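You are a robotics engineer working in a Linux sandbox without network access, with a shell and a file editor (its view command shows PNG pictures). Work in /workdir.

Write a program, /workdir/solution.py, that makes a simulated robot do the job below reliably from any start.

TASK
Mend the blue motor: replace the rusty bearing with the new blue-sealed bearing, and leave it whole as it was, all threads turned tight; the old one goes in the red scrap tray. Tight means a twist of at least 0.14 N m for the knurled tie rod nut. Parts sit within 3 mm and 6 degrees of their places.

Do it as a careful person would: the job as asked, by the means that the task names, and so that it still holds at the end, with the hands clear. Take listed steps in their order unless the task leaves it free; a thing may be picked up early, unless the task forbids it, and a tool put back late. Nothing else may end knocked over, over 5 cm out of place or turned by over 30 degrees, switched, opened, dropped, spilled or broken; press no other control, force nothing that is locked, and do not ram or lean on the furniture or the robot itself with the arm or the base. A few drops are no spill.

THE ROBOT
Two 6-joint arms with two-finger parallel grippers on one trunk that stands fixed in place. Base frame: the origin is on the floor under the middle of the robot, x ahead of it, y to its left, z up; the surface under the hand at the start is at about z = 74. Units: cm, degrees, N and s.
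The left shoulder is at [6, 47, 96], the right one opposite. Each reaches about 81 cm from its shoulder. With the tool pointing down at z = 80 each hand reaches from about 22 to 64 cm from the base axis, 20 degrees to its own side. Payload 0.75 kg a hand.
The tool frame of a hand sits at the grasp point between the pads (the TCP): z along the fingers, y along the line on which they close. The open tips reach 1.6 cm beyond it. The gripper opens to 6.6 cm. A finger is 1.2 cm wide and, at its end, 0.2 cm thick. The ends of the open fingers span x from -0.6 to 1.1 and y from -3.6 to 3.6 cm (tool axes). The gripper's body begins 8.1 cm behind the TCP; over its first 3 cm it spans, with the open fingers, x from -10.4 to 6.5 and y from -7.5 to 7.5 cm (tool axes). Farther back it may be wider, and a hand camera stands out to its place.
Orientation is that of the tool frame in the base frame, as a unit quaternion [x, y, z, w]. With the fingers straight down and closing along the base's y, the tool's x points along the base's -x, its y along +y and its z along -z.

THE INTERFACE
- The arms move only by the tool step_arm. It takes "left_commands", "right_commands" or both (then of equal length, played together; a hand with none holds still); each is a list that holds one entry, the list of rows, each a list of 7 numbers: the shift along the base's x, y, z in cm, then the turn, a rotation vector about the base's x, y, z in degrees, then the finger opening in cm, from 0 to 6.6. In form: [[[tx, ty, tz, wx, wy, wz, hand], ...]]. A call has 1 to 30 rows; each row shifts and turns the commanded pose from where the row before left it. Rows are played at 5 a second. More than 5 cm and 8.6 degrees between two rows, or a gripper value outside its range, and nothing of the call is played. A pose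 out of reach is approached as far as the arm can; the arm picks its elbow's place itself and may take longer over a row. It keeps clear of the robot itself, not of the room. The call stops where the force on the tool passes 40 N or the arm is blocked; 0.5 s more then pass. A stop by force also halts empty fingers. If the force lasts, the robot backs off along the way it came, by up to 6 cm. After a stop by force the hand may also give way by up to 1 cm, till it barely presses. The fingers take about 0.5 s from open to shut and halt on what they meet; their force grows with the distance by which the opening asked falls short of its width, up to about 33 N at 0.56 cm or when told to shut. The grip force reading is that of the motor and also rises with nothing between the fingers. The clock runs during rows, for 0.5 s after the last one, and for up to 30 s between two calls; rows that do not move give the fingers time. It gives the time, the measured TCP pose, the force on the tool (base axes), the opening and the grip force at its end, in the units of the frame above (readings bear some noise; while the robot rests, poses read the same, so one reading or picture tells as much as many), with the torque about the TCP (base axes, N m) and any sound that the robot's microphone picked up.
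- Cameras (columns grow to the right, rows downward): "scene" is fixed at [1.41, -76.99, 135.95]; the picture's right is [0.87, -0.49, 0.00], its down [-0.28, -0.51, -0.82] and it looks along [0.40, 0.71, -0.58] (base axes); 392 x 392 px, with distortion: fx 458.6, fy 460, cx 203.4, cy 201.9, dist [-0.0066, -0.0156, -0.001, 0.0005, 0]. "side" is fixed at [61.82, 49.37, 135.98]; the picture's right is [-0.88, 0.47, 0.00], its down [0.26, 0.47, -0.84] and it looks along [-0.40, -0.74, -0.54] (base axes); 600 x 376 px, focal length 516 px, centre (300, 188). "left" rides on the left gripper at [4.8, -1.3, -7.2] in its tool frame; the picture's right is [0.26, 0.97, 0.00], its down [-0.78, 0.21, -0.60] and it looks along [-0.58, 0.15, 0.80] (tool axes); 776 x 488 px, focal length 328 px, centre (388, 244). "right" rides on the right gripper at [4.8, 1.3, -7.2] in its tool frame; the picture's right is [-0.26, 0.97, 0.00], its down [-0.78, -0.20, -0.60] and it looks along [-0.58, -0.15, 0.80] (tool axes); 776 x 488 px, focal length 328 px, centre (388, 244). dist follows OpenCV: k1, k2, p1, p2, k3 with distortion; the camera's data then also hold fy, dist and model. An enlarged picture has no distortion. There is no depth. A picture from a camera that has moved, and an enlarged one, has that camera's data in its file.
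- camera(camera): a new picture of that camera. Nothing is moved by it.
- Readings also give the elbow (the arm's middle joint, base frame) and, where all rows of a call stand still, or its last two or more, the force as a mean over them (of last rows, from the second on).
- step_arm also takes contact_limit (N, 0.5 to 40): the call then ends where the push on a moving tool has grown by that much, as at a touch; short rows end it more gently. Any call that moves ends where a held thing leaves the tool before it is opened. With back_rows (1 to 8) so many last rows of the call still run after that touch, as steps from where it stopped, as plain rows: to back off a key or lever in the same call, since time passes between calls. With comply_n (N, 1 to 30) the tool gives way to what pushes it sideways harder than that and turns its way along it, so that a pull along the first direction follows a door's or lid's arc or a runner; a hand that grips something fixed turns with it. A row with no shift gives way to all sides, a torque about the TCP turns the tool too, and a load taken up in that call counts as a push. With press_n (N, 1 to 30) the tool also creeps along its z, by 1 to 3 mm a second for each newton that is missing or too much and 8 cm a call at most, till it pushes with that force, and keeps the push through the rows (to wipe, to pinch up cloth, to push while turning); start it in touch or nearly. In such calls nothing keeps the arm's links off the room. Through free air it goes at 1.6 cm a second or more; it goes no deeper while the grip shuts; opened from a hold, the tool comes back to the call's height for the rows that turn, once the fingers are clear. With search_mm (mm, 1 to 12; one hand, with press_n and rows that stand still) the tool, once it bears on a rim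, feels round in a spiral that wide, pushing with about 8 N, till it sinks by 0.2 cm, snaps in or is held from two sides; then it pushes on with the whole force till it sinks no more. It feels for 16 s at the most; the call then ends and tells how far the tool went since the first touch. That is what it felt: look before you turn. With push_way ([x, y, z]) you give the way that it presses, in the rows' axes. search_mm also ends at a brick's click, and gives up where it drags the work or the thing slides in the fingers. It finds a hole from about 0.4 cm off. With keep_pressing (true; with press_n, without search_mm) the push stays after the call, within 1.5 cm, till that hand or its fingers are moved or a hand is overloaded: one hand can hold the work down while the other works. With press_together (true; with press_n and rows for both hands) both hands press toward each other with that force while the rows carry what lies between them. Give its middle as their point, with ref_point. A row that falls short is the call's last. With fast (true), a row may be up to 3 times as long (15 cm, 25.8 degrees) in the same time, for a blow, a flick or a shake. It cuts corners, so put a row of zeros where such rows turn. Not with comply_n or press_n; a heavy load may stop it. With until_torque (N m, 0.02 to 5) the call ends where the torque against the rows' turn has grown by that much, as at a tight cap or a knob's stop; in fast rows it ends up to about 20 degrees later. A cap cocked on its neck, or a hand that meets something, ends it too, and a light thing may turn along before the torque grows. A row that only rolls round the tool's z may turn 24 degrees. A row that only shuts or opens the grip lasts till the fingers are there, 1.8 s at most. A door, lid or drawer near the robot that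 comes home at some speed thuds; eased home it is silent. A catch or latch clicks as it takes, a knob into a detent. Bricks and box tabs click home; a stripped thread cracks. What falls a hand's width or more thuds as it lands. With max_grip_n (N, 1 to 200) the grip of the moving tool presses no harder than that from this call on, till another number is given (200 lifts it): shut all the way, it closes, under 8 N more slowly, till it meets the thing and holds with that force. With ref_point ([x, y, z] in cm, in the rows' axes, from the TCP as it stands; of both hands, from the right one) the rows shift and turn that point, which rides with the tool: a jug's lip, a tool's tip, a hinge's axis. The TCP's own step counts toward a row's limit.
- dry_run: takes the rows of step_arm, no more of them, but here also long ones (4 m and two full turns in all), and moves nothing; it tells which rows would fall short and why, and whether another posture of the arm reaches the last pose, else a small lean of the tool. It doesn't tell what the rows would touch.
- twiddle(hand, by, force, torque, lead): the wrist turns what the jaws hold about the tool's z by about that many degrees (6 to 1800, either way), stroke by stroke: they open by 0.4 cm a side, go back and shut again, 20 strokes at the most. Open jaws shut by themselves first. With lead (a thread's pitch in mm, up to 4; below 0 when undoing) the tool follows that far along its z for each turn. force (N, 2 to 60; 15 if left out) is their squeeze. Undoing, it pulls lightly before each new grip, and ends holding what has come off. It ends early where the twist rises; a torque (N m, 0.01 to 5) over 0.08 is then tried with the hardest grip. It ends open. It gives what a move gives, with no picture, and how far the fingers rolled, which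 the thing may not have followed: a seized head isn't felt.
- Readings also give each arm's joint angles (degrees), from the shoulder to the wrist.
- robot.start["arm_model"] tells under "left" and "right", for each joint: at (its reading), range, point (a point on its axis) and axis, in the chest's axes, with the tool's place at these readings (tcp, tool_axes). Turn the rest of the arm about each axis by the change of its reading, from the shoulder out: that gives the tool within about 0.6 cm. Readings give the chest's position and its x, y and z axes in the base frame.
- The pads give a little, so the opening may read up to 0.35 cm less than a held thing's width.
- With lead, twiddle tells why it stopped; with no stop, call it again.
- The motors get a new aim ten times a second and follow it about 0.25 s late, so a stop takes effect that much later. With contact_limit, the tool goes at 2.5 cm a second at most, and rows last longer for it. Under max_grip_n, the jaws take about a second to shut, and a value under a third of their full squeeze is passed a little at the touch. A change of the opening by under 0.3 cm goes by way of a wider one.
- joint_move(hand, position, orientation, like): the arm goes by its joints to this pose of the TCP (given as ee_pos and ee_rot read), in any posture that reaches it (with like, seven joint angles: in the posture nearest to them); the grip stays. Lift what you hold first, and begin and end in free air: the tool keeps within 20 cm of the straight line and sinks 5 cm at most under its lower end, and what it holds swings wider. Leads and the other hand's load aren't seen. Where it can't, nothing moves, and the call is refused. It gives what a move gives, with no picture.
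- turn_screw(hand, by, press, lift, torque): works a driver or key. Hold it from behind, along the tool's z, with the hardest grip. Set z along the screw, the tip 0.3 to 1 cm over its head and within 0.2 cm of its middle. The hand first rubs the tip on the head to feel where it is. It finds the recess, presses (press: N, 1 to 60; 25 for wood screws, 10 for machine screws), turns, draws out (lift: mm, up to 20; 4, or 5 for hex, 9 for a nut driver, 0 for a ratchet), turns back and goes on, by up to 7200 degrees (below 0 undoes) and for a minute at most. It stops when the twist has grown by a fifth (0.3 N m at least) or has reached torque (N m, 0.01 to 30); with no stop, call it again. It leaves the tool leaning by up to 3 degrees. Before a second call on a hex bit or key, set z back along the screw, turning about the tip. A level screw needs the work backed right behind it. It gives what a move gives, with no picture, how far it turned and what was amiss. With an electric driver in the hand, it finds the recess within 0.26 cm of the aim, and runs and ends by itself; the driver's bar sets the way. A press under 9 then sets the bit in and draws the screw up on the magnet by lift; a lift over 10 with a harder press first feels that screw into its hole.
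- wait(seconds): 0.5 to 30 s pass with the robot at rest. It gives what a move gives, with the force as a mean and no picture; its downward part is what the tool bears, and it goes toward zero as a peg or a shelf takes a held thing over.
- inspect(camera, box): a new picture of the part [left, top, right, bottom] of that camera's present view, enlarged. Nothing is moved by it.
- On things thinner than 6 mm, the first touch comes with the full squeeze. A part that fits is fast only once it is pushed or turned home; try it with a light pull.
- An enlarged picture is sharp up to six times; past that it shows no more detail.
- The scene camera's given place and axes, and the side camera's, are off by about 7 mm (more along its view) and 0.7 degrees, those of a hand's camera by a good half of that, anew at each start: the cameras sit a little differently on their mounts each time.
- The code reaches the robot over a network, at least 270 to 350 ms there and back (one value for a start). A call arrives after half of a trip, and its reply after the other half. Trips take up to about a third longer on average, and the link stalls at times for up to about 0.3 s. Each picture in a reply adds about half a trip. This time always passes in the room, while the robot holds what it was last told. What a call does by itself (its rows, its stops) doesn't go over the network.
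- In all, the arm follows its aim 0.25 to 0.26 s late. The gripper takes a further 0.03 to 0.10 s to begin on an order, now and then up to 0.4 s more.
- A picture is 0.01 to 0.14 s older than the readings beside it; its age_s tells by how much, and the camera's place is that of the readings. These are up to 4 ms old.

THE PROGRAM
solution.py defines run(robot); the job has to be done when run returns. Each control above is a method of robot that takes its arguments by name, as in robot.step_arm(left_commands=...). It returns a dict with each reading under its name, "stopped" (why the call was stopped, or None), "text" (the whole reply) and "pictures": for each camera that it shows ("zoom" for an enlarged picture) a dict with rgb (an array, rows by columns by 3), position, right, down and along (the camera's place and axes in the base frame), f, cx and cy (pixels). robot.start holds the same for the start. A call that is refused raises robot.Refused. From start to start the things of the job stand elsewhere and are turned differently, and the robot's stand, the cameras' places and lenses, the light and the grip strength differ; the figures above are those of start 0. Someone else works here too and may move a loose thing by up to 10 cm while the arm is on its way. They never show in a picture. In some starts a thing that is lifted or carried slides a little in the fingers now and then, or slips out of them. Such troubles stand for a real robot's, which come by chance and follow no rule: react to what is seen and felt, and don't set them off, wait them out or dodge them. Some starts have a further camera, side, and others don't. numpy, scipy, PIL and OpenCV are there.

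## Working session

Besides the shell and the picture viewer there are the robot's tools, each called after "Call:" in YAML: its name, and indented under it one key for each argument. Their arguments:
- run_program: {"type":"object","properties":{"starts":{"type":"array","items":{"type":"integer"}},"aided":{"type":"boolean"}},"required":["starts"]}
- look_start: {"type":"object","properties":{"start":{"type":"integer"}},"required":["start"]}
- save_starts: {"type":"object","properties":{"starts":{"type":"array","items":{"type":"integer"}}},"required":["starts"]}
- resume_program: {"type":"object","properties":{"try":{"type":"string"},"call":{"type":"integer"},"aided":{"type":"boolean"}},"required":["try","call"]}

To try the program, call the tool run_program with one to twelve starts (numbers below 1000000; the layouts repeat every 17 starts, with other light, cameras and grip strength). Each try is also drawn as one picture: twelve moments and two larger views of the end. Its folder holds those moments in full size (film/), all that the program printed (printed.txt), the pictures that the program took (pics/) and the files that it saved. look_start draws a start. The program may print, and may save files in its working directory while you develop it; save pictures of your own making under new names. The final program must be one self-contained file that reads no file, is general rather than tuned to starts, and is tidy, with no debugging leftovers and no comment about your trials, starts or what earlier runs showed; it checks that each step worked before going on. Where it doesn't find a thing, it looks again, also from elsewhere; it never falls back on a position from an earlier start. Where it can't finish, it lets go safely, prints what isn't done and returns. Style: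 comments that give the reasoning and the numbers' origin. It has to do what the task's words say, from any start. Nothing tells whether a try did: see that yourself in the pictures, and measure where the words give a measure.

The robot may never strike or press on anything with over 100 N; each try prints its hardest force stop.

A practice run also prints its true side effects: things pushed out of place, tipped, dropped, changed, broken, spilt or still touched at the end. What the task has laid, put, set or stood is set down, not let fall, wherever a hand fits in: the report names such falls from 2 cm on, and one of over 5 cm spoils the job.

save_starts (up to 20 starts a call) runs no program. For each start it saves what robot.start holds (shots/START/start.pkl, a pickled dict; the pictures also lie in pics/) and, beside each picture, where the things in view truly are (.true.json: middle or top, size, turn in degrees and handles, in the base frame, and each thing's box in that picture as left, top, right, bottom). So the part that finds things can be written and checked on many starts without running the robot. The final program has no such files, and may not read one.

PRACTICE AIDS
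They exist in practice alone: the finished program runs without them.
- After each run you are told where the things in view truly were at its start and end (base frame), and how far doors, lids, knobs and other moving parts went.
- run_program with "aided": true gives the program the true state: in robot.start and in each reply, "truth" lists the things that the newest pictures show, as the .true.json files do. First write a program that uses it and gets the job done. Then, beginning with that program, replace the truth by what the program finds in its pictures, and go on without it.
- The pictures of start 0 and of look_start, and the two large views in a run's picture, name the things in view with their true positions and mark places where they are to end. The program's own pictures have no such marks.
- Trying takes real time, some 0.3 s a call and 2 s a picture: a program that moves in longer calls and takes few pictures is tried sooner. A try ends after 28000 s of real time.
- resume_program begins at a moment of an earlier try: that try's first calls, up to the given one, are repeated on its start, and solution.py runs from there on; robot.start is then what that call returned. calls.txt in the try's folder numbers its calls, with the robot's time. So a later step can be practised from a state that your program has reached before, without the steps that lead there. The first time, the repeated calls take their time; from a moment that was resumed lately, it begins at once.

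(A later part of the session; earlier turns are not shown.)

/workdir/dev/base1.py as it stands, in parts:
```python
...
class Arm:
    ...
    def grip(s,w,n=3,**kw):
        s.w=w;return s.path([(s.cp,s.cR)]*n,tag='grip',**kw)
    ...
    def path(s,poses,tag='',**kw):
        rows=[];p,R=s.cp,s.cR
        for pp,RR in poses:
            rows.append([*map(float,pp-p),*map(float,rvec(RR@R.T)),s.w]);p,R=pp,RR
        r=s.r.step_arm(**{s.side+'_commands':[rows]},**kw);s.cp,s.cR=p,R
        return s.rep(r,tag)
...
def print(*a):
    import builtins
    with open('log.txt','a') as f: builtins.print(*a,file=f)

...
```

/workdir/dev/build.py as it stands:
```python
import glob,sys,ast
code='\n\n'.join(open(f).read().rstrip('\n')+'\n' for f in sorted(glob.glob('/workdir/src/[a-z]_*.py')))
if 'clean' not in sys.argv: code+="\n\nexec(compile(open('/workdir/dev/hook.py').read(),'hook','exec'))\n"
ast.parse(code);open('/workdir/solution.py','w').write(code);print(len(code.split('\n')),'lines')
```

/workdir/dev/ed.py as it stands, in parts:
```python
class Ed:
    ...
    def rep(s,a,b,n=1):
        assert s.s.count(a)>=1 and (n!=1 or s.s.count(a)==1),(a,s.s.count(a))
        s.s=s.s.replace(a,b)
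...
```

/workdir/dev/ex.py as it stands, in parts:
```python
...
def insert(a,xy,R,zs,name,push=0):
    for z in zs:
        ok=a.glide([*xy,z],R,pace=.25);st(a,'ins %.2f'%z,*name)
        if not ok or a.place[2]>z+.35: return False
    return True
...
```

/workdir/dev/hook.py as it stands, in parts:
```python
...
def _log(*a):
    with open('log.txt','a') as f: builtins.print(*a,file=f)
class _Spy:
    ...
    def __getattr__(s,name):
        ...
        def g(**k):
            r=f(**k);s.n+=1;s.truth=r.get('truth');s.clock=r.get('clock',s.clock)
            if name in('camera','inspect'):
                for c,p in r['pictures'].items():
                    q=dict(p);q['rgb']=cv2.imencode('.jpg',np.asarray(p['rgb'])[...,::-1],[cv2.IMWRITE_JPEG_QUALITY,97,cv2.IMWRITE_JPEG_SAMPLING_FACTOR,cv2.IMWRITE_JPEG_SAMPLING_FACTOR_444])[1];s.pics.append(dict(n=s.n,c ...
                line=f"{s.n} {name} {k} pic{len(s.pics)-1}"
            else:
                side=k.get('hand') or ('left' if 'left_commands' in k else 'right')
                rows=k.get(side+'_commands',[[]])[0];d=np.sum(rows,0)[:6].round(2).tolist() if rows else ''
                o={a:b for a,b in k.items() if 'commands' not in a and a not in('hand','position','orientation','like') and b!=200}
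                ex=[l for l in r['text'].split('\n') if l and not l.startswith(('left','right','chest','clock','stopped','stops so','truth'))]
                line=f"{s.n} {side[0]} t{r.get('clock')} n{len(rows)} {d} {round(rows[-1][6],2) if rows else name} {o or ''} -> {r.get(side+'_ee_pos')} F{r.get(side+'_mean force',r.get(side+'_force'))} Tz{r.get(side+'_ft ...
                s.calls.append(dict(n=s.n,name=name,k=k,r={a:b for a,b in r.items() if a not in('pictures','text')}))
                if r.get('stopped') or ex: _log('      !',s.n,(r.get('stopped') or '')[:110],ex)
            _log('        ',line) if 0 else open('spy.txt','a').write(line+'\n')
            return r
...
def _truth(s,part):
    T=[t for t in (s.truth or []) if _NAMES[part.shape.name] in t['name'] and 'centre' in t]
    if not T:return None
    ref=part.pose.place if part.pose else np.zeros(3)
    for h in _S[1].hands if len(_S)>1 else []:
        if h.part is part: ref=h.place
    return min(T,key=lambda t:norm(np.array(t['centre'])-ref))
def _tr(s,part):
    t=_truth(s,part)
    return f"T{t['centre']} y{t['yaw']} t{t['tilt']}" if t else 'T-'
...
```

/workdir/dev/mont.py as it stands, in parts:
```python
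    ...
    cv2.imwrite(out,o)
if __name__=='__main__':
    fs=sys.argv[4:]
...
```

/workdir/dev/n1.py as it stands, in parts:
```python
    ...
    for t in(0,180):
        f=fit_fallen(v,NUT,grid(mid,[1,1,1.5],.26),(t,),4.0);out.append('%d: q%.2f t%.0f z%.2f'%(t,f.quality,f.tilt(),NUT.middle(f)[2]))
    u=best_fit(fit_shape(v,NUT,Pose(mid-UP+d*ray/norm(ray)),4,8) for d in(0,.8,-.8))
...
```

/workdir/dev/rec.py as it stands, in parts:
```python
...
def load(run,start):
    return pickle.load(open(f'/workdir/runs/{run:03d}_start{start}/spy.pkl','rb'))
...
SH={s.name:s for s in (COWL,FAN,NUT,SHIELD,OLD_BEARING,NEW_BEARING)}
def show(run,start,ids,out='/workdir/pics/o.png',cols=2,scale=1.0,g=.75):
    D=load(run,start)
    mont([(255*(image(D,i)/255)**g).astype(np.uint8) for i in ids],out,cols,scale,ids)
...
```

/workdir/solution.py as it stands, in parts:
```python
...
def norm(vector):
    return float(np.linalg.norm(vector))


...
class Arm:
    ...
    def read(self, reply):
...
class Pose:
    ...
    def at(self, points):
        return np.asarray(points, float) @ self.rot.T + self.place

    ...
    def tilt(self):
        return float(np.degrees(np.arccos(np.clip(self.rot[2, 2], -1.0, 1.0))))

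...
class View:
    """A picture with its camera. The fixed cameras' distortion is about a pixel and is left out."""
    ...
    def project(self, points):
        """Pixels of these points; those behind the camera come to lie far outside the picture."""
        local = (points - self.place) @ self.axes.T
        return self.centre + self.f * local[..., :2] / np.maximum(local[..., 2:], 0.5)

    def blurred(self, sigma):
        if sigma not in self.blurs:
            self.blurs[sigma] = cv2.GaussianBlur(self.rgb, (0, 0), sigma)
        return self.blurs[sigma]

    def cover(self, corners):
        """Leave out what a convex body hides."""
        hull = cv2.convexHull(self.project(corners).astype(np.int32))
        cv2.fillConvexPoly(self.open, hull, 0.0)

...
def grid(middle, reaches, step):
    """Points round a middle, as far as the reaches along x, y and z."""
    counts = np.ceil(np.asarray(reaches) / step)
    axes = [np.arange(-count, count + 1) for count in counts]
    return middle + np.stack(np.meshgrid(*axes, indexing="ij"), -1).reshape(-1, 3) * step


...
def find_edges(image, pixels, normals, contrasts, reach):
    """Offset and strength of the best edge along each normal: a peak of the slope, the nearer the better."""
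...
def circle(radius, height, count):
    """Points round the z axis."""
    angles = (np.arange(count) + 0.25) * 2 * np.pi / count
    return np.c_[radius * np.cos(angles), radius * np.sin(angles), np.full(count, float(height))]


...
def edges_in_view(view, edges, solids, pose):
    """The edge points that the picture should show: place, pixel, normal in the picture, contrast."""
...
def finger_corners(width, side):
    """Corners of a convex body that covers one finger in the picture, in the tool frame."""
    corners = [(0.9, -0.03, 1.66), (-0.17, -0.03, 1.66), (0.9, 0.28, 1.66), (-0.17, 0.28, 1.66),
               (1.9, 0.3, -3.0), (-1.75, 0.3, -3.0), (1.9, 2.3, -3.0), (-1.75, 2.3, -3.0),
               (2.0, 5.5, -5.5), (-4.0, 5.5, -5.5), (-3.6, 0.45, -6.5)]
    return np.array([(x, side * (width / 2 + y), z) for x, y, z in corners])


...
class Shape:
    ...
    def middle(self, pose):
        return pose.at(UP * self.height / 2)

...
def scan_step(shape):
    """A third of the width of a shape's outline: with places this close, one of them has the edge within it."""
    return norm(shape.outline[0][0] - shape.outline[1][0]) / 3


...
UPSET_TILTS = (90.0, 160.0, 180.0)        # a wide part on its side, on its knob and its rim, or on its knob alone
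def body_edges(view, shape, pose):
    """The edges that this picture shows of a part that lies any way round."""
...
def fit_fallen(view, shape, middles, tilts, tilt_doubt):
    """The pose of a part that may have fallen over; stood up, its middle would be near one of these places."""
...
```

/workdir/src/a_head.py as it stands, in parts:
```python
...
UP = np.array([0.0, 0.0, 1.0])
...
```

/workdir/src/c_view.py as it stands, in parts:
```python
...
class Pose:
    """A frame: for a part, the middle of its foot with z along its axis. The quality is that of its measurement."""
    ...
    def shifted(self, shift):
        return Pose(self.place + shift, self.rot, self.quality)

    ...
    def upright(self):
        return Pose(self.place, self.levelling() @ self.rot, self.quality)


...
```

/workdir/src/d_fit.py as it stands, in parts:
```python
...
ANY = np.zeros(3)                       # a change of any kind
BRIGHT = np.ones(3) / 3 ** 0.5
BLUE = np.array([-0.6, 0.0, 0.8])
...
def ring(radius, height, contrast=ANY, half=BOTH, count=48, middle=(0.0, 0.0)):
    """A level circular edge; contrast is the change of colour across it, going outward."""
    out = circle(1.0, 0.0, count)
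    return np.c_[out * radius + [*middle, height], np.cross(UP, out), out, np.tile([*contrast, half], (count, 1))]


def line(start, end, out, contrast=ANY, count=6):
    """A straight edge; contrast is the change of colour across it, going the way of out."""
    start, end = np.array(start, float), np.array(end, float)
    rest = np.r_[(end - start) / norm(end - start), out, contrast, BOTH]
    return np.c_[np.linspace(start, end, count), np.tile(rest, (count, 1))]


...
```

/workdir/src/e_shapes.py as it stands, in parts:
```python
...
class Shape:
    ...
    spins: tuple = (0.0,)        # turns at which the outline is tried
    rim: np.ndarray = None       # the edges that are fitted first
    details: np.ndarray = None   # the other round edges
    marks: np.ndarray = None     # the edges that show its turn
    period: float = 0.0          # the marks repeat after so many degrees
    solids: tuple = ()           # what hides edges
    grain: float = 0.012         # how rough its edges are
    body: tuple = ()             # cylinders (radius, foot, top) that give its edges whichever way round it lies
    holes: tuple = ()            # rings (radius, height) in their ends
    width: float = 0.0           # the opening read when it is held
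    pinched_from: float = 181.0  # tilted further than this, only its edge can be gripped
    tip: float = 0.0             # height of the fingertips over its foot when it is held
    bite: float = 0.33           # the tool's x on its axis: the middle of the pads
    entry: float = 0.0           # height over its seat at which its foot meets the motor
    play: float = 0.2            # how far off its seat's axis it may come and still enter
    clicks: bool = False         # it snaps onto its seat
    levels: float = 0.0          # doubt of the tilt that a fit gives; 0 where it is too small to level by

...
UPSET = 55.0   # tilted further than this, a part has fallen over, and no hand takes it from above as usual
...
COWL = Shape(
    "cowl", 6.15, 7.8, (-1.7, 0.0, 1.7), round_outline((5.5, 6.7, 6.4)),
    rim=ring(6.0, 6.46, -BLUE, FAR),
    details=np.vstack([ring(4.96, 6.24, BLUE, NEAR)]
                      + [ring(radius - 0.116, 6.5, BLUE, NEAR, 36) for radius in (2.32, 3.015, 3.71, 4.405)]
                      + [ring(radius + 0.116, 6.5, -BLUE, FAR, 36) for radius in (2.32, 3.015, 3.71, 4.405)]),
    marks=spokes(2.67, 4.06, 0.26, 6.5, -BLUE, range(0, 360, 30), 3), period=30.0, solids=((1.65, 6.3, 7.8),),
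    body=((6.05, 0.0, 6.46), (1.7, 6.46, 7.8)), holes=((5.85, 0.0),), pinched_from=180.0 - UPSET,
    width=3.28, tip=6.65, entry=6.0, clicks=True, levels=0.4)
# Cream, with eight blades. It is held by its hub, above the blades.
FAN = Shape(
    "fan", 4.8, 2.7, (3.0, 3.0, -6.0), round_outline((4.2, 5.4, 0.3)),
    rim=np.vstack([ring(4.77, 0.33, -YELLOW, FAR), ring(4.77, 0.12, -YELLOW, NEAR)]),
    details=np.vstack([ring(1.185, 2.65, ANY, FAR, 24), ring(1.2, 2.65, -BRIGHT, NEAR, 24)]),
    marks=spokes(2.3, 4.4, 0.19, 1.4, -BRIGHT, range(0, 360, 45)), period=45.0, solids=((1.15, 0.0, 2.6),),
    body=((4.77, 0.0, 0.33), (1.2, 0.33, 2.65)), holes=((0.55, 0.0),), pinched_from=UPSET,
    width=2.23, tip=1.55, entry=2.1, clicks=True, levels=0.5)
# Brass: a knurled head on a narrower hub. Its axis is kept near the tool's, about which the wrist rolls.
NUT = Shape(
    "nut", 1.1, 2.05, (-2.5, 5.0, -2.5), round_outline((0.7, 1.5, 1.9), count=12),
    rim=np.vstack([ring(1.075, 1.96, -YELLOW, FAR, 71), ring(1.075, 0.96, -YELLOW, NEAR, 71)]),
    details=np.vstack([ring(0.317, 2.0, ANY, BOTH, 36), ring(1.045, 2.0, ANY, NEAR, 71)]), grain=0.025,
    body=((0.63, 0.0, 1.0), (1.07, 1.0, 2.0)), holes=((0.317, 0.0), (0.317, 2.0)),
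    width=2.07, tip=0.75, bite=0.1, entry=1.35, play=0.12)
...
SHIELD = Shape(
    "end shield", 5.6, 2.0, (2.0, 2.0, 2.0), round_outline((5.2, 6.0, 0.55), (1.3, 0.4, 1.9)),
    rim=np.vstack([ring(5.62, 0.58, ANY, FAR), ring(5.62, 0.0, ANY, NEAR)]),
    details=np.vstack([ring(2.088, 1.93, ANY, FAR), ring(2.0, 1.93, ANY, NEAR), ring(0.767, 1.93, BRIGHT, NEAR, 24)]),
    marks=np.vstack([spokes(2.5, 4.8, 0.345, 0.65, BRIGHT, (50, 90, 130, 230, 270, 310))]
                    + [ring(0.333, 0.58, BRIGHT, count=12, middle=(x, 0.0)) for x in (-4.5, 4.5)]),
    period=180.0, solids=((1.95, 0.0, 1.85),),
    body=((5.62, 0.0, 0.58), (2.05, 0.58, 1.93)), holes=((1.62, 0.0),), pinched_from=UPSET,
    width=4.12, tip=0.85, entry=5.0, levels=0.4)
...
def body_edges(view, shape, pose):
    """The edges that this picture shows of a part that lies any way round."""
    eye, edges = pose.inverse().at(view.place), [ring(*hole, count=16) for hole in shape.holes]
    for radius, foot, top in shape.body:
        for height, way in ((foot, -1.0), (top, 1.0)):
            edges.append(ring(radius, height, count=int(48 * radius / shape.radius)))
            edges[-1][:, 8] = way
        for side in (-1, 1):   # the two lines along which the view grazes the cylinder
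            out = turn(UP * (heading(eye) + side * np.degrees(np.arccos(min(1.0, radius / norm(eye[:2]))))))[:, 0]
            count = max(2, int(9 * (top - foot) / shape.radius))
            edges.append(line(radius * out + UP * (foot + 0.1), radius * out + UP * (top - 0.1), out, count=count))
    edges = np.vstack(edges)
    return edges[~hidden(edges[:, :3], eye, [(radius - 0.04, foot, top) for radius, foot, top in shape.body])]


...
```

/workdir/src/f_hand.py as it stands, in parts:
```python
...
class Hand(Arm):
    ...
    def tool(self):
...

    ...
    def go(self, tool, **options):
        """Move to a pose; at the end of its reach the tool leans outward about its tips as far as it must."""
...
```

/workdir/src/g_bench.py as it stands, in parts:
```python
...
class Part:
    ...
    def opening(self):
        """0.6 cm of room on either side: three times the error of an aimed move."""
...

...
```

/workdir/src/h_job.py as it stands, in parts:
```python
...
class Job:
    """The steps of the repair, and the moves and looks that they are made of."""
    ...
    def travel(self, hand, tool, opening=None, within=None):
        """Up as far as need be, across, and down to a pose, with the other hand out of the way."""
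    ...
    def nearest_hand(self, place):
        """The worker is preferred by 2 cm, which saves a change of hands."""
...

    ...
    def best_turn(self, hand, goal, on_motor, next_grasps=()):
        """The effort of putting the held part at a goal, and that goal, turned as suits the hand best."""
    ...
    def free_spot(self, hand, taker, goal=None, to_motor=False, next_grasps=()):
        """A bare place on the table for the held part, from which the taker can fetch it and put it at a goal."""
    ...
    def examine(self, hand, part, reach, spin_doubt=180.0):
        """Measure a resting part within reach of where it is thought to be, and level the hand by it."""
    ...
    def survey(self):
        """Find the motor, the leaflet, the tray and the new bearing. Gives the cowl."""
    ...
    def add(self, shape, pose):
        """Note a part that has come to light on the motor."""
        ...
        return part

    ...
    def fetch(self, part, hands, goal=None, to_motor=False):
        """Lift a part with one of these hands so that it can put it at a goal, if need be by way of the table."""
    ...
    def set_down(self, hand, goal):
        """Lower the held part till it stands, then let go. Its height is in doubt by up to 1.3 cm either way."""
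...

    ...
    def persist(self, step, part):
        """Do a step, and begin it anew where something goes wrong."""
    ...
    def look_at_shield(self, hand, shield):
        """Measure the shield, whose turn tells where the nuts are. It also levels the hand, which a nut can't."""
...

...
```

```bash
cd /workdir; cp -r src src_031a; python3 - <<'E'
import sys;sys.path.insert(0,'/workdir/dev')
from ed import Ed
with Ed('src/e_shapes.py') as e:
    e.rep('''    holes: tuple = ()            # rings (radius, height) in their ends
''','''    holes: tuple = ()            # rings (radius, height, contrast) in their ends
    contrast: tuple = (0, 0, 0)  # the change of colour across the body's edges, if it is always the same
''')
    e.rep('''    body=((6.05, 0.0, 6.46), (1.7, 6.46, 7.8)), holes=((5.85, 0.0),), pinched_from=180.0 - UPSET,
    width=3.28,''','''    body=((6.15, 0.0, 6.4), (1.7, 6.4, 7.8)), holes=((5.9, 0.0, BRIGHT),), contrast=-BLUE,
    pinched_from=180.0 - UPSET, width=3.28,''')
    e.rep('''    body=((4.77, 0.0, 0.33), (1.2, 0.33, 2.65)), holes=((0.55, 0.0),), pinched_from=UPSET,
    width=2.23,''','''    body=((4.77, 0.1, 0.3), (1.2, 0.3, 2.65)), holes=((0.52, 0.1, BRIGHT),), contrast=-BRIGHT,
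    pinched_from=UPSET, width=2.23,''')
    e.rep('''holes=((0.317, 0.0), (0.317, 2.0)),''','''holes=((0.317, 0.0, ANY), (0.317, 2.0, ANY)),''')
    e.rep('''holes=((1.62, 0.0),),''','''holes=((1.62, 0.0, ANY),),''')
    e.rep('''            edges.append(ring(radius, height, count=int(48 * radius / shape.radius)))
            edges[-1][:, 8] = way
''','''            edges.append(ring(radius, height, shape.contrast, count=int(48 * radius / shape.radius)))
            edges[-1][:, 8] = way * (way * (eye[2] - height) < 0)   # at an end that faces away, outward is along z too
''')
    e.rep('''            edges.append(line(radius * out + UP * (foot + 0.1), radius * out + UP * (top - 0.1), out, count=count))
''','''            edges.append(line(*(radius * out + UP * end for end in (foot + 0.1, top - 0.1)), out, shape.contrast, count))
''')
E
cat > dev/flip1.py <<'E'
# dev only: drops a part over the motor's edge till it lies upset, then lets the program recover it
_rng=[None]
def _r():
    if _rng[0] is None:_rng[0]=np.random.default_rng(int(abs(_S[1].hands[0].camera.place[0])*1e5))
    return _rng[0]
def _pp(self,step,part):
    self.to_do.append(f"{step.__name__} the {part.shape.name}");self.persist(step,part)
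def _toss(self,part):
    hand=self.fetch(part,[part.hand])
    a=np.radians(90*np.sign(hand.chain.shoulder[1])+_r().uniform(-25,25));d=part.shape.radius*_r().uniform(.6,1.)+(2.5 if part.shape is COWL else 3.5)
    goal=Pose(self.bench.motor.place+[d*np.cos(a),d*np.sin(a),18.5],part.pose.upright().rot)
    goal=self.best_turn(hand,goal,False)[1]
    self.travel(hand,goal@hand.grasp)
    hand.grip(part.opening(),8);hand.part=None
    part.last,part.pose=Pose(hand.place,part.pose.rot),None
    t=_truth(_S[0],part);_log('>>> TOSS',part.shape.name,t and (t['centre'],t['tilt']))
    hand.go(hand.tool.shifted(UP*4))
    return t and t['tilt']>50
def _trial(self,part,times,until):
    for k in range(8):
        up=_toss(self,part);_pp(self,self.remove,part)
        if up:_log('>>> RECOVERED',part.shape.name,_tr(_S[0],part));times-=1
        if not times or _S[0].clock>until:break
    hand=self.fetch(part,[part.hand]);self.set_down(hand,self.free_spot(hand,hand));self.examine(hand,part,1.5,20.)
def _work(self):
    bench=self.bench
    cowl=self.survey();cowl.hand=self.worker
    if 'cowl' in _MODE:_trial(self,cowl,2,450)
    else:self.persist(self.remove,cowl)
    bench.motor=Pose(cowl.seat.place-UP*9.6)
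    fan=self.add(FAN,bench.motor.shifted(UP*12.9));fan.hand=self.worker
    if 'fan' in _MODE:_trial(self,fan,2,_S[0].clock+400)
    elif 'shield' in _MODE:self.persist(self.remove,fan)
    if 'shield' not in _MODE:return
    shield=self.add(SHIELD,bench.motor.shifted(UP*10.0))
    self.look_at_shield(self.worker,shield)
    nuts=[self.add(NUT,shield.pose@Pose([x,0,.6])) for x in(-4.5,4.5)]
    for nut in nuts:
        nut.hand=self.nearest_hand(nut.pose.place)
        if nut.hand is not self.worker:self.look_at_shield(nut.hand,shield)
        self.persist(self.remove,nut)
    shield.hand=self.worker
    _trial(self,shield,2,_S[0].clock+400)
Job.work=_work
E
sed -i 's/cv2.IMWRITE_JPEG_QUALITY,97/cv2.IMWRITE_JPEG_QUALITY,95/' dev/hook.py
echo "flip1 cowl" > dev/mode.txt; python3 dev/build.py; cat dev/n4.py | head -30; (timeout 560 python3 dev/n4.py 2>&1 | tail -12 | cut -c1-200)
```

```text
1782 lines
import json,glob,sys,pickle,collections
exec(open('/workdir/dev/n3.py').read().split("R={0")[0])
C=collections.Counter()
for o in O:
    t=o['t']['tilt']
    if t<10 and o['i']%3:continue
    v=View(dict(o['pic'],rgb=cv2.imdecode(o['pic']['rgb'],1)[...,::-1]));c=np.array(o['t']['centre']);top=c[2]>76
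    mid=spot([v],NUT,grid(c-UP,[2,2,0],.2)).place+UP
    f=fit_fallen(v,NUT,grid(mid,[1,1,2 if top else .5],.26),LEANING_TILTS+NUT_TILTS[1:] if top else NUT_TILTS,10. if top else 2.0)
    k='unsure' if f.quality<SURE else 'ok' if abs(f.tilt()-t)<15 else 'WRONG'
    C[(int(round(t/30)*30),k)]+=1
    if k=='WRONG':print(o['d'],o['i'],t,'%.0f q%.2f'%(f.tilt(),f.quality))
print(sorted(C.items()))
Traceback (most recent call last):
  File "/workdir/dev/n4.py", line 2, in <module>
    exec(open('/workdir/dev/n3.py').read().split("R={0")[0])
    ~~~~^^^^^^^^^^^^^^^^^^^^^^^^^^^^^^^^^^^^^^^^^^^^^^^^^^^^
  File "<string>", line 6, in <module>
FileNotFoundError: [Errno 2] No such file or directory: 'runs/029_start109/pics/370_zoom.json'
```

```bash
cd /workdir; head -12 dev/n3.py | cut -c1-220; cat dev/n2.py | cut -c1-220; ls -la /tmp/nuts.pkl
```

```text
import json,glob,sys,pickle
from PIL import Image
exec(open('/workdir/solution.py').read().split("exec(compile")[0])
O=pickle.load(open('/tmp/nuts.pkl','rb'))
for n in(370,375,377,386,390,394,396):
    j=json.load(open(f'runs/029_start109/pics/{n}_zoom.json'));j['rgb']=cv2.imencode('.png',cv2.imread(f'runs/029_start109/pics/{n}_zoom.png'))[1]
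    v=View(dict(j,rgb=np.zeros((4,4,3))));ray=v.axes.T@np.r_[(np.array([388,244])-v.centre)/v.f,1];c=v.place+ray*(75-v.place[2])/ray[2]
    O.append(dict(d='109',i=n,pic=j,t=dict(centre=c,tilt=180)))
R={0:[],180:[]}
for o in O:
    t=o['t']['tilt']
    if 10<t<170:continue
import json,glob,sys,pickle
exec(open('/workdir/solution.py').read().split("exec(compile")[0])
rng=np.random.default_rng(0)
out=[]
for d in sorted(glob.glob('runs/02[4-7]_start*')):
    try:D=pickle.load(open(d+'/spy.pkl','rb'))
    except Exception:continue
    held={f['pic'] for f in D['fits'] if f['held']}
    for i,p in enumerate(D['pics']):
        j=dict(p['pic'])
        if p['cam'] not in('left','right') or j['f']<400 or i in held:continue
        N=[t for t in p['truth'] or [] if 'nut' in t['name'] and 'centre' in t]
        j['rgb']=np.zeros((488,776,3));v=View(j)
        N=[(norm(v.project(np.array(t['centre']))-[388,244]),t) for t in N]
        if not N:continue
        e,t=min(N,key=lambda x:x[0]);dist=norm(np.array(t['centre'])-v.place)
        if e*dist/v.f>2.5 or v.f/dist<25:continue
        if t['tilt']<10 and (t['centre'][2]>76 or rng.random()<.6):continue
        out.append(dict(d=d[5:],i=i,pic=p['pic'],t=t))
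pickle.dump(out,open('/tmp/nuts.pkl','wb'))
import collections
print(len(out),collections.Counter((int(round(o['t']['tilt']/15)*15),o['t']['centre'][2]>76) for o in out))
-rw-r--r-- 1 agent agent 18649710 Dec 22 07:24 /tmp/nuts.pkl
```

Call:
run_program:
  starts: [136,137,139,140,141,142]
  aided: true

```text
start 136: the program ran to its end; ended at 190 s after 109 calls; force stops 0; side effects: none; picture: runs/031_start136/film.png
truly, at the start (base frame, cm): blue-sealed bearing middle [46.6, -11.9, 74.5], turned -38.0 degrees; end shield middle [37.0, 0.0, 85.0], turned -90.0 degrees; cream fan middle [37.0, 0.0, 88.3], turned -90.0 degrees; blue fan cowl middle [37.0, 0.0, 87.5], turned -90.0 degrees; scrap top [32.5, -24.1, 74.4], turned 73.0 degrees; red scrap tray middle [32.5, -24.1, 75.5], turned 73.0 degrees; leaflet middle [64.3, -22.3, 87.3], turned -95.0 degrees
truly, at the end (base frame, cm): blue-sealed bearing middle [46.6, -11.9, 74.5], turned -38.0 degrees; end shield middle [37.0, 0.0, 85.0], turned -90.0 degrees; knurled tie rod nut middle [37.0, 4.5, 85.6], turned -90.0 degrees; knurled tie rod nut middle [37.0, -4.5, 85.6], turned -90.0 degrees; cream fan middle [37.0, 0.0, 88.3], turned -90.0 degrees; blue fan cowl middle [55.7, 43.5, 80.2], turned -95.0 degrees; scrap top [32.5, -24.1, 74.4], turned 73.0 degrees; red scrap tray middle [32.5, -24.1, 75.5], turned 73.0 degrees; leaflet middle [64.3, -22.3, 87.3], turned -95.0 degrees
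Trying to remove the cowl: no hand gets at the cowl
Trying to remove the cowl: no hand gets at the cowl
Trying to remove the cowl: no hand gets at the cowl
Trying to remove the cowl: no hand gets at the cowl
Trying to remove the cowl: no hand gets at the cowl
Trying to remove the cowl: no hand gets at the cowl
Giving up: can't remove the cowl
Not done: remove the cowl, remove the fan, remove the nut, remove the nut, remove the end shield, scrap the rusty bearing, fit the new bearing, fit the end shield, fit the nut, fit the nut, fit the fan, fit the cowl, remove the cowl.

start 137: the program ran to its end; ended at 676 s after 364 calls; force stops 0; side effects: none; picture: runs/031_start137/film.png
truly, at the start (base frame, cm): blue-sealed bearing middle [41.8, -0.6, 74.5], turned 129.0 degrees; cream fan middle [42.0, 15.0, 88.3], turned -90.0 degrees; blue fan cowl middle [42.0, 15.0, 87.5], turned -90.0 degrees; scrap top [35.5, -13.6, 74.4], turned -121.0 degrees; red scrap tray middle [35.5, -13.6, 75.5], turned -121.0 degrees
truly, at the end (base frame, cm): blue-sealed bearing middle [41.8, -0.6, 74.5], turned 129.0 degrees; end shield middle [42.0, 15.0, 85.0], turned -90.0 degrees; knurled tie rod nut middle [42.0, 10.5, 85.6], turned -90.0 degrees; cream fan middle [42.0, 15.0, 88.3], turned -90.0 degrees; blue fan cowl middle [54.9, 36.7, 80.2], turned 155.0 degrees; scrap top [35.5, -13.6, 74.4], turned -121.0 degrees; red scrap tray middle [35.5, -13.6, 75.5], turned -121.0 degrees
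Trying to remove the cowl: the cowl can't be stood up
Trying to remove the cowl: the cowl can't be stood up
Trying to remove the cowl: the cowl can't be stood up
Trying to remove the cowl: the cowl can't be stood up
Trying to remove the cowl: no hand gets at the cowl
Trying to remove the cowl: no hand gets at the cowl
Giving up: can't remove the cowl
Not done: remove the cowl, remove the fan, remove the nut, remove the nut, remove the end shield, scrap the rusty bearing, fit the new bearing, fit the end shield, fit the nut, fit the nut, fit the fan, fit the cowl, remove the cowl.

start 139: the program ran to its end; ended at 404 s after 222 calls; force stops 0; side effects: none; picture: runs/031_start139/film.png
truly, at the start (base frame, cm): blue-sealed bearing middle [28.6, -4.4, 74.5], turned -165.0 degrees; cream fan middle [42.0, 0.0, 88.3], turned -90.0 degrees; blue fan cowl middle [42.0, 0.0, 87.5], turned -90.0 degrees; scrap top [32.2, -21.1, 74.4], turned -104.0 degrees; red scrap tray middle [32.2, -21.1, 75.5], turned -104.0 degrees
truly, at the end (base frame, cm): blue-sealed bearing middle [28.6, -4.4, 74.5], turned -165.0 degrees; end shield middle [42.0, 0.0, 85.0], turned -90.0 degrees; cream fan middle [42.0, 0.0, 88.3], turned -90.0 degrees; blue fan cowl middle [50.4, -18.9, 77.9], turned 178.0 degrees; scrap top [32.2, -21.1, 74.4], turned -104.0 degrees; red scrap tray middle [32.2, -21.1, 75.5], turned -104.0 degrees
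Giving up: 'NoneType' object has no attribute 'place'
Not done: remove the fan, remove the nut, remove the nut, remove the end shield, scrap the rusty bearing, fit the new bearing, fit the end shield, fit the nut, fit the nut, fit the fan, fit the cowl, remove the cowl.

start 140: the program ran to its end; ended at 631 s after 306 calls; force stops 0; side effects: none; picture: runs/031_start140/film.png
truly, at the start (base frame, cm): blue-sealed bearing middle [36.7, -2.2, 74.5], turned -157.0 degrees; cream fan middle [47.0, 10.0, 88.3], turned -90.0 degrees; blue fan cowl middle [47.0, 10.0, 87.5], turned -90.0 degrees; scrap top [50.3, -20.9, 74.4], turned -116.0 degrees; red scrap tray middle [50.3, -20.9, 75.5], turned -116.0 degrees
truly, at the end (base frame, cm): blue-sealed bearing middle [36.7, -2.2, 74.5], turned -157.0 degrees; end shield middle [47.0, 10.0, 85.0], turned -90.0 degrees; knurled tie rod nut middle [47.0, 5.5, 85.6], turned -90.0 degrees; cream fan middle [47.0, 10.0, 88.3], turned -90.0 degrees; blue fan cowl middle [36.8, 25.9, 77.9], turned -173.0 degrees; scrap top [50.3, -20.9, 74.4], turned -116.0 degrees; red scrap tray middle [50.3, -20.9, 75.5], turned -116.0 degrees
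Not done: remove the fan, remove the nut, remove the nut, remove the end shield, scrap the rusty bearing, fit the new bearing, fit the end shield, fit the nut, fit the nut, fit the fan, fit the cowl, remove the cowl.

start 141: the program ran to its end; ended at 1257 s after 606 calls; force stops 0; side effects: none; picture: runs/031_start141/film.png
truly, at the start (base frame, cm): blue-sealed bearing middle [30.8, -3.1, 74.5], turned 103.0 degrees; knurled tie rod nut middle [37.0, 14.5, 85.6], turned -90.0 degrees; knurled tie rod nut middle [37.0, 5.5, 85.6], turned -90.0 degrees; cream fan middle [37.0, 10.0, 88.3], turned -90.0 degrees; blue fan cowl middle [37.0, 10.0, 87.5], turned -90.0 degrees; scrap top [33.7, -24.9, 74.4], turned -69.0 degrees; red scrap tray middle [33.7, -24.9, 75.5], turned -69.0 degrees
truly, at the end (base frame, cm): blue-sealed bearing middle [30.8, -3.1, 74.5], turned 103.0 degrees; end shield middle [37.0, 10.0, 85.0], turned -90.0 degrees; knurled tie rod nut middle [37.0, 5.5, 85.6], turned -90.0 degrees; cream fan middle [37.0, 10.0, 88.3], turned -90.0 degrees; blue fan cowl middle [48.9, 31.1, 80.2], turned 153.0 degrees; scrap top [33.7, -24.9, 74.4], turned -69.0 degrees; red scrap tray middle [33.7, -24.9, 75.5], turned -69.0 degrees
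Trying to remove the cowl: the cowl can't be stood up
Trying to remove the cowl: the cowl can't be stood up
Trying to remove the cowl: the cowl can't be stood up
Trying to remove the cowl: the cowl can't be stood up
Trying to remove the cowl: the cowl can't be stood up
Trying to remove the cowl: the cowl can't be stood up
Giving up: can't remove the cowl
Not done: remove the cowl, remove the fan, remove the nut, remove the nut, remove the end shield, scrap the rusty bearing, fit the new bearing, fit the end shield, fit the nut, fit the nut, fit the fan, fit the cowl, remove the cowl.

start 142: the program ran to its end; ended at 592 s after 295 calls; force stops 0; side effects: none; picture: runs/031_start142/film.png
truly, at the start (base frame, cm): blue-sealed bearing middle [34.1, -11.3, 74.5], turned 104.0 degrees; cream fan middle [42.0, 10.0, 88.3], turned -90.0 degrees; blue fan cowl middle [42.0, 10.0, 87.5], turned -90.0 degrees; scrap top [40.6, -24.7, 74.4], turned -94.0 degrees; red scrap tray middle [40.6, -24.7, 75.5], turned -94.0 degrees; leaflet middle [63.4, -10.4, 87.3], turned -87.0 degrees
truly, at the end (base frame, cm): blue-sealed bearing middle [34.1, -11.3, 74.5], turned 104.0 degrees; end shield middle [42.0, 10.0, 85.0], turned -90.0 degrees; knurled tie rod nut middle [42.0, 14.5, 85.6], turned -90.0 degrees; knurled tie rod nut middle [42.0, 5.5, 85.6], turned -90.0 degrees; cream fan middle [42.0, 10.0, 88.3], turned -90.0 degrees; blue fan cowl middle [52.1, 25.8, 77.9], turned -61.0 degrees; scrap top [40.6, -24.7, 74.4], turned -94.0 degrees; red scrap tray middle [40.6, -24.7, 75.5], turned -94.0 degrees
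Not done: remove the fan, remove the nut, remove the nut, remove the end shield, scrap the rusty bearing, fit the new bearing, fit the end shield, fit the nut, fit the nut, fit the fan, fit the cowl, remove the cowl.
```

```bash
cd /workdir; for s in 136 137 139 140 141 142; do echo "== $s"; grep -E '>>>|upend|examine_fallen|approach' runs/031_start$s/log.txt | sed -E 's/slant\[[^]]*\] //; s/fits\[.*//; s/^ +//' | cut -c1-165 | head -24; done
```

```text
== 136
[25 t51] approach cowl -> True roll -0 lean 8.2 stretch 55.8 miss [ 0.08 -0.03 -0.02]
>>> TOSS cowl ([55.2, 37.7, 80.2], 90)
[35 t67] examine_fallen cowl -> False  T[55.7, 43.5, 80.2] y-95.0 t90 pic12 
[40 t74] examine_fallen cowl -> False  T[55.7, 43.5, 80.2] y-95.0 t90 pic15 
[41 t74] examine_fallen cowl -> False  T[55.7, 43.5, 80.2] y-95.0 t90 pic16 
[46 t83] examine_fallen cowl -> False  T[55.7, 43.5, 80.2] y-95.0 t90 pic19 
[51 t90] examine_fallen cowl -> False  T[55.7, 43.5, 80.2] y-95.0 t90 pic22 
[56 t97] examine_fallen cowl -> False  T[55.7, 43.5, 80.2] y-95.0 t90 pic25 
[61 t104] examine_fallen cowl -> False  T[55.7, 43.5, 80.2] y-95.0 t90 pic28 
[66 t112] examine_fallen cowl -> False  T[55.7, 43.5, 80.2] y-95.0 t90 pic31 
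[71 t119] examine_fallen cowl -> False  T[55.7, 43.5, 80.2] y-95.0 t90 pic34 
[72 t119] examine_fallen cowl -> False  T[55.7, 43.5, 80.2] y-95.0 t90 pic35 
[77 t128] examine_fallen cowl -> False  T[55.7, 43.5, 80.2] y-95.0 t90 pic38 
[82 t137] examine_fallen cowl -> False  T[55.7, 43.5, 80.2] y-95.0 t90 pic41 
[87 t143] examine_fallen cowl -> False  T[55.7, 43.5, 80.2] y-95.0 t90 pic44 
[92 t151] examine_fallen cowl -> False  T[55.7, 43.5, 80.2] y-95.0 t90 pic47 
[96 t160] examine_fallen cowl -> True [52.07 44.21 79.97] y93.0 t90.4 q0.77 T[55.7, 43.5, 80.2] y-95.0 t90 pic49 
[96 t160] upend [cowl]
>>> Trying to remove the cowl: no hand gets at the cowl T[55.7, 43.5, 80.2] y-95.0 t90
[98 t166] upend [cowl]
>>> Trying to remove the cowl: no hand gets at the cowl T[55.7, 43.5, 80.2] y-95.0 t90
[100 t170] upend [cowl]
>>> Trying to remove the cowl: no hand gets at the cowl T[55.7, 43.5, 80.2] y-95.0 t90
[102 t174] upend [cowl]
== 137
[26 t48] approach cowl -> True roll -4 lean 0.2 stretch 51.4 miss [-0.1   0.03 -0.09]
>>> TOSS cowl ([42.6, 49.4, 77.9], 179)
[35 t62] examine_fallen cowl -> False  T[42.6, 49.4, 77.9] y-20.0 t180 pic12 
[40 t68] examine_fallen cowl -> False  T[42.6, 49.4, 77.9] y-20.0 t180 pic15 
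[41 t68] examine_fallen cowl -> True [42.7  49.67 80.87] y16.5 t179.0 q0.96 T[42.6, 49.4, 77.9] y-20.0 t180 pic16 
[41 t68] upend [cowl]
[46 t83] examine_fallen cowl -> True [44.25 49.08 82.48] y16.5 t177.1 q0.95 T[42.6, 49.4, 77.9] y-20.0 t180 pic17 
[49 t88] examine_fallen cowl -> True [44.06 48.97 82.53] y16.5 t177.2 q0.97 T[42.6, 49.4, 77.9] y-20.0 t180 pic18 
[52 t94] approach cowl -> True roll -82 lean 50.5 stretch 37.8 miss [-0.12 -0.01  0.01]
[67 t125] examine_fallen cowl -> False  T[53.9, 37.3, 80.2] y154.0 t90 pic19 
[72 t136] examine_fallen cowl -> True [53.46 33.45 79.63] y155.5 t90.5 q0.67 T[54.9, 36.7, 80.2] y155.0 t90 pic21 
[72 t136] upend [cowl]
[76 t145] examine_fallen cowl -> True [52.   32.51 79.32] y152.9 t89.4 q0.69 T[54.9, 36.7, 80.2] y155.0 t90 pic22 
[78 t148] examine_fallen cowl -> False  T[54.9, 36.7, 80.2] y155.0 t90 pic23 
[78 t148] approach cowl -> False 
[78 t148] upend [cowl]
[82 t156] examine_fallen cowl -> True [52.04 32.6  79.36] y152.4 t89.4 q0.71 T[54.9, 36.7, 80.2] y155.0 t90 pic24 
[84 t159] examine_fallen cowl -> False  T[54.9, 36.7, 80.2] y155.0 t90 pic25 
[84 t159] approach cowl -> False 
[84 t159] upend [cowl]
[88 t167] examine_fallen cowl -> True [52.04 32.62 79.37] y152.5 t89.5 q0.71 T[54.9, 36.7, 80.2] y155.0 t90 pic26 
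[91 t172] examine_fallen cowl -> False  T[54.9, 36.7, 80.2] y155.0 t90 pic27 
[91 t172] approach cowl -> False 
[91 t172] upend [cowl]
== 139
[25 t50] approach cowl -> True roll -7 lean 15.8 stretch 56.0 miss [-0.    0.04 -0.08]
>>> TOSS cowl ([31.6, 37.1, 77.9], 0)
[35 t66] examine_fallen cowl -> False  T[31.6, 37.1, 77.9] y-46.0 t0 pic12 
[40 t72] examine_fallen cowl -> False  T[31.6, 37.1, 77.9] y-46.0 t0 pic15 
[45 t80] examine_fallen cowl -> False  T[31.6, 37.1, 77.9] y-46.0 t0 pic18 
[50 t87] examine_fallen cowl -> False  T[31.6, 37.1, 77.9] y-46.0 t0 pic21 
[55 t94] examine_fallen cowl -> False  T[31.6, 37.1, 77.9] y-46.0 t0 pic24 
[60 t101] examine_fallen cowl -> False  T[31.6, 37.1, 77.9] y-46.0 t0 pic27 
[65 t108] examine_fallen cowl -> False  T[31.6, 37.1, 77.9] y-46.0 t0 pic30 
[70 t115] examine_fallen cowl -> False  T[31.6, 37.1, 77.9] y-46.0 t0 pic33 
[71 t115] examine_fallen cowl -> True [31.7  37.69 74.56] y15.2 t0.5 q0.93 T[31.6, 37.1, 77.9] y-46.0 t0 pic34 
[74 t126] examine_fallen cowl -> True [31.43 37.4  74.07] y16.0 t0.5 q0.99 T[31.6, 37.1, 77.9] y-46.0 t0 pic35 
[77 t132] approach cowl -> True roll 7 lean 0.2 stretch 28.8 miss [0.02 0.01 0.11]
>>> TOSS cowl ([28.0, 38.6, 77.9], 180)
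[87 t150] examine_fallen cowl -> False  T[28.0, 38.6, 77.9] y111.0 t180 pic39 
[92 t156] examine_fallen cowl -> False  T[28.0, 38.6, 77.9] y111.0 t180 pic42 
[97 t164] examine_fallen cowl -> False  T[28.0, 38.6, 77.9] y111.0 t180 pic45 
[102 t170] examine_fallen cowl -> False  T[28.0, 38.6, 77.9] y111.0 t180 pic48 
[107 t177] examine_fallen cowl -> False  T[28.0, 38.6, 77.9] y111.0 t180 pic51 
[112 t185] examine_fallen cowl -> False  T[28.0, 38.6, 77.9] y111.0 t180 pic54 
[117 t192] examine_fallen cowl -> False  T[28.0, 38.6, 77.9] y111.0 t180 pic57 
[122 t199] examine_fallen cowl -> False  T[28.0, 38.6, 77.9] y111.0 t180 pic60 
[123 t199] examine_fallen cowl -> True [28.07 39.84 81.88] y145.8 t179.6 q0.97 T[28.0, 38.6, 77.9] y111.0 t180 pic61 
[123 t199] upend [cowl]
== 140
[25 t51] approach cowl -> True roll -7 lean 3.8 stretch 56.3 miss [-0.06  0.02 -0.05]
>>> TOSS cowl ([51.6, 46.5, 80.2], 90)
[34 t66] examine_fallen cowl -> False  T[51.6, 46.5, 80.2] y-8.0 t90 pic12 
[39 t73] examine_fallen cowl -> False  T[51.6, 46.5, 80.2] y-8.0 t90 pic15 
[40 t73] examine_fallen cowl -> True [54.42 50.21 79.47] y-11.9 t88.7 q0.66 T[51.6, 46.5, 80.2] y-8.0 t90 pic16 
[40 t73] upend [cowl]
[45 t87] examine_fallen cowl -> True [53.97 49.5  80.1 ] y-13.6 t87.1 q0.69 T[51.6, 46.5, 80.2] y-8.0 t90 pic17 
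[48 t92] examine_fallen cowl -> True [52.2  43.16 80.48] y-15.8 t92.1 q0.70 T[51.6, 46.5, 80.2] y-8.0 t90 pic18 
[48 t92] approach cowl -> False 
[48 t92] upend [cowl]
[54 t107] examine_fallen cowl -> False  T[51.6, 46.5, 80.2] y-8.0 t90 pic19 
[58 t115] examine_fallen cowl -> True [51.39 44.02 79.85] y-13.3 t90.9 q0.75 T[51.6, 46.5, 80.2] y-8.0 t90 pic21 
[58 t115] approach cowl -> False 
[58 t115] upend [cowl]
[62 t125] examine_fallen cowl -> False  T[51.6, 46.5, 80.2] y-8.0 t90 pic22 
[66 t133] examine_fallen cowl -> True [51.34 43.96 79.88] y-13.4 t91.1 q0.76 T[51.6, 46.5, 80.2] y-8.0 t90 pic24 
[66 t133] approach cowl -> False 
[66 t133] upend [cowl]
[70 t144] examine_fallen cowl -> False  T[51.6, 46.5, 80.2] y-8.0 t90 pic25 
[74 t152] examine_fallen cowl -> True [51.34 43.98 79.86] y-13.4 t91.0 q0.76 T[51.6, 46.5, 80.2] y-8.0 t90 pic27 
[74 t152] approach cowl -> False 
[74 t152] upend [cowl]
[78 t162] examine_fallen cowl -> False  T[51.6, 46.5, 80.2] y-8.0 t90 pic28 
[82 t170] examine_fallen cowl -> True [51.29 43.97 79.77] y-13.3 t91.0 q0.69 T[51.6, 46.5, 80.2] y-8.0 t90 pic30 
== 141
[25 t49] approach cowl -> True roll 6 lean 0.2 stretch 50.2 miss [-0.07  0.04  0.06]
>>> TOSS cowl ([40.1, 37.3, 78.0], 175)
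[34 t62] examine_fallen cowl -> False  T[40.1, 37.0, 77.9] y30.0 t180 pic12 
[39 t69] examine_fallen cowl -> False  T[40.1, 37.0, 77.9] y30.0 t180 pic15 
[40 t69] examine_fallen cowl -> True [40.07 36.81 81.43] y133.4 t179.5 q0.98 T[40.1, 37.0, 77.9] y30.0 t180 pic16 
[40 t69] upend [cowl]
[46 t83] examine_fallen cowl -> True [39.54 36.91 80.87] y133.4 t178.7 q0.99 T[40.1, 37.0, 77.9] y30.0 t180 pic17 
[49 t88] examine_fallen cowl -> True [39.45 36.8  80.97] y133.4 t179.0 q0.95 T[40.1, 37.0, 77.9] y30.0 t180 pic18 
[50 t91] approach cowl -> True roll 3 lean 51.6 stretch 51.0 miss [ 0.01 -0.    0.08]
[67 t124] examine_fallen cowl -> True [46.13 28.19 79.38] y151.1 t89.7 q0.65 T[48.9, 31.1, 80.2] y153.0 t90 pic19 
[67 t124] upend [cowl]
[72 t137] examine_fallen cowl -> False  T[48.9, 31.1, 80.2] y153.0 t90 pic20 
[77 t147] examine_fallen cowl -> True [46.99 27.35 79.69] y153.9 t90.9 q0.64 T[48.9, 31.1, 80.2] y153.0 t90 pic22 
[77 t147] approach cowl -> False 
[77 t147] upend [cowl]
[81 t157] examine_fallen cowl -> True [48.04 27.47 79.88] y149.0 t87.3 q0.67 T[48.9, 31.1, 80.2] y153.0 t90 pic23 
[84 t162] examine_fallen cowl -> False  T[48.9, 31.1, 80.2] y153.0 t90 pic24 
[84 t162] approach cowl -> False 
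[84 t162] upend [cowl]
[88 t170] examine_fallen cowl -> False  T[48.9, 31.1, 80.2] y153.0 t90 pic25 
[93 t180] examine_fallen cowl -> True [46.97 27.46 79.78] y153.1 t90.8 q0.72 T[48.9, 31.1, 80.2] y153.0 t90 pic27 
[93 t180] approach cowl -> False 
[93 t180] upend [cowl]
[97 t190] examine_fallen cowl -> True [48.05 27.5  79.88] y150.2 t87.4 q0.65 T[48.9, 31.1, 80.2] y153.0 t90 pic28 
== 142
[26 t51] approach cowl -> True roll 3 lean 0.2 stretch 53.9 miss [-0.07  0.03 -0.08]
>>> TOSS cowl ([32.9, 58.0, 77.9], 179)
[35 t65] examine_fallen cowl -> False  T[32.9, 58.1, 77.9] y175.0 t180 pic12 
[40 t72] examine_fallen cowl -> False  T[32.9, 58.1, 77.9] y175.0 t180 pic15 
[41 t72] examine_fallen cowl -> True [31.39 58.14 81.38] y-128.9 t179.6 q0.90 T[32.9, 58.1, 77.9] y175.0 t180 pic16 
[41 t72] upend [cowl]
[46 t88] examine_fallen cowl -> True [32.64 58.12 81.04] y-128.9 t179.1 q0.96 T[32.9, 58.1, 77.9] y175.0 t180 pic17 
[50 t95] examine_fallen cowl -> True [32.65 58.08 81.06] y-128.9 t178.8 q0.88 T[32.9, 58.1, 77.9] y175.0 t180 pic18 
[51 t98] approach cowl -> True roll -8 lean 50.8 stretch 45.2 miss [-0.07 -0.03  0.06]
[68 t133] examine_fallen cowl -> False  T[52.8, 31.2, 80.2] y133.0 t90 pic19 
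[73 t144] examine_fallen cowl -> True [50.1  28.34 79.68] y-47.8 t90.8 q0.68 T[52.9, 31.2, 80.2] y133.0 t90 pic21 
[73 t144] upend [cowl]
[77 t154] examine_fallen cowl -> True [50.18 28.11 79.73] y-43.3 t89.0 q0.64 T[52.9, 31.2, 80.2] y133.0 t90 pic22 
[81 t160] examine_fallen cowl -> False  T[52.9, 31.2, 80.2] y133.0 t90 pic23 
[81 t160] approach cowl -> False 
[81 t160] upend [cowl]
[85 t168] examine_fallen cowl -> False  T[52.9, 31.2, 80.2] y133.0 t90 pic24 
[90 t178] examine_fallen cowl -> False  T[52.9, 31.2, 80.2] y133.0 t90 pic26 
[94 t184] examine_fallen cowl -> True [49.71 28.32 79.69] y-49.1 t91.4 q0.64 T[52.9, 31.2, 80.2] y133.0 t90 pic28 
[94 t184] approach cowl -> False 
[94 t184] upend [cowl]
[98 t194] examine_fallen cowl -> False  T[52.9, 31.2, 80.2] y133.0 t90 pic29 
[103 t205] examine_fallen cowl -> True [50.07 28.31 79.66] y-47.6 t90.7 q0.68 T[52.9, 31.2, 80.2] y133.0 t90 pic31 
[103 t205] approach cowl -> False 
```

```bash
cd /workdir; cat > dev/u5.py <<'E'
import json,glob,sys,pickle,time
exec(open('/workdir/solution.py').read().split("exec(compile")[0])
np.set_printoptions(suppress=True,precision=2,linewidth=200)
KEY={COWL:'cowl',FAN:'cream',SHIELD:'shield'}
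_D={}
def case(run,s,i,shape):
    if (run,s) not in _D:
        _D.clear();_D[run,s]=pickle.load(open(f'/workdir/runs/{run:03d}_start{s}/spy.pkl','rb'))
    D=_D[run,s]
    f=[f for f in D['fits'] if f['pic']==i][0];p=dict(D['pics'][i]['pic']);p['rgb']=cv2.imdecode(p['rgb'],1)[...,::-1]
    v=View(p,Pose(*f['camera']))
    for k in(-1,1):v.cover(Pose(*f['tool']).at(finger_corners(f['width'],k)))
    t=[t for t in D['pics'][i]['truth'] if KEY[shape] in t['name']][0]
    return v,t
def refit(v,t,shape):
    M=grid(np.r_[t['centre'][:2],74+shape.height/2]+[1.,-1.,0],[.7*shape.radius]*2+[.5],scan_step(shape))
    return fit_fallen(v,shape,M,UPSET_TILTS,6.)
def tile(v,shape,b,W=520):
    im=np.clip(v.rgb[...,::-1]*1.4,0,255).astype(np.uint8).copy()
    P,px,n,c=edges_in_view(v,body_edges(v,shape,b),(),b)
    sc=v.f/norm(b.place-v.place);noise=max(.5,.025*sc)
    off,st=find_edges(v.blurred(round(float(np.clip(noise,.8,3)),1)),px,n,c,max(2,.09*sc));st*=max(1,min(noise,3))
    c0=v.project(shape.middle(b));R=int(1.25*np.abs(px-c0).max());S=W/(2*R)
    A=np.array([[S,0,W/2-S*(c0[0]-.5)],[0,S,W/2-S*(c0[1]-.5)]]);im=cv2.warpAffine(im,A,(W,W),flags=cv2.INTER_CUBIC)
    for q,o,s in zip(px,off,st):cv2.circle(im,tuple(int(round(x)) for x in (q-c0)*S+W/2),2,(0,255,255) if s<2 else (0,0,255) if abs(o)>1.6*noise else (0,255,0),-1)
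    return im
def sheet(T,n=3):
    T+=[T[0]*0]*(-len(T)%n);cv2.imwrite('/workdir/pics/o.png',np.vstack([np.hstack(T[k:k+n]) for k in range(0,len(T),n)]))
if __name__=='__main__' and len(sys.argv)>2:
    shape={'cowl':COWL,'fan':FAN,'shield':SHIELD}[sys.argv[1]];T=[]
    for a in sys.argv[3:]:
        s,i=map(int,a.split(':'));v,t=case(int(sys.argv[2]),s,i,shape);b=refit(v,t,shape)
        print(a,t['centre'],t['tilt'],'q%.2f t%.0f'%(b.quality,b.tilt()),shape.middle(b));T.append(tile(v,shape,b))
    sheet(T)
E
python3 dev/u5.py cowl 31 137:22 137:23 140:17 140:18 142:22 142:23
```

```text
137:22 [54.9, 36.7, 80.2] 90 q0.72 t89 [53.77 35.97 79.38]
137:23 [54.9, 36.7, 80.2] 90 q0.53 t89 [53.36 34.98 79.46]
140:17 [51.6, 46.5, 80.2] 90 q0.67 t87 [53.04 45.73 80.29]
140:18 [51.6, 46.5, 80.2] 90 q0.65 t88 [52.82 45.58 80.38]
142:22 [52.9, 31.2, 80.2] 90 q0.55 t91 [51.95 29.9  79.81]
142:23 [52.9, 31.2, 80.2] 90 q0.65 t90 [52.96 31.04 79.84]
```

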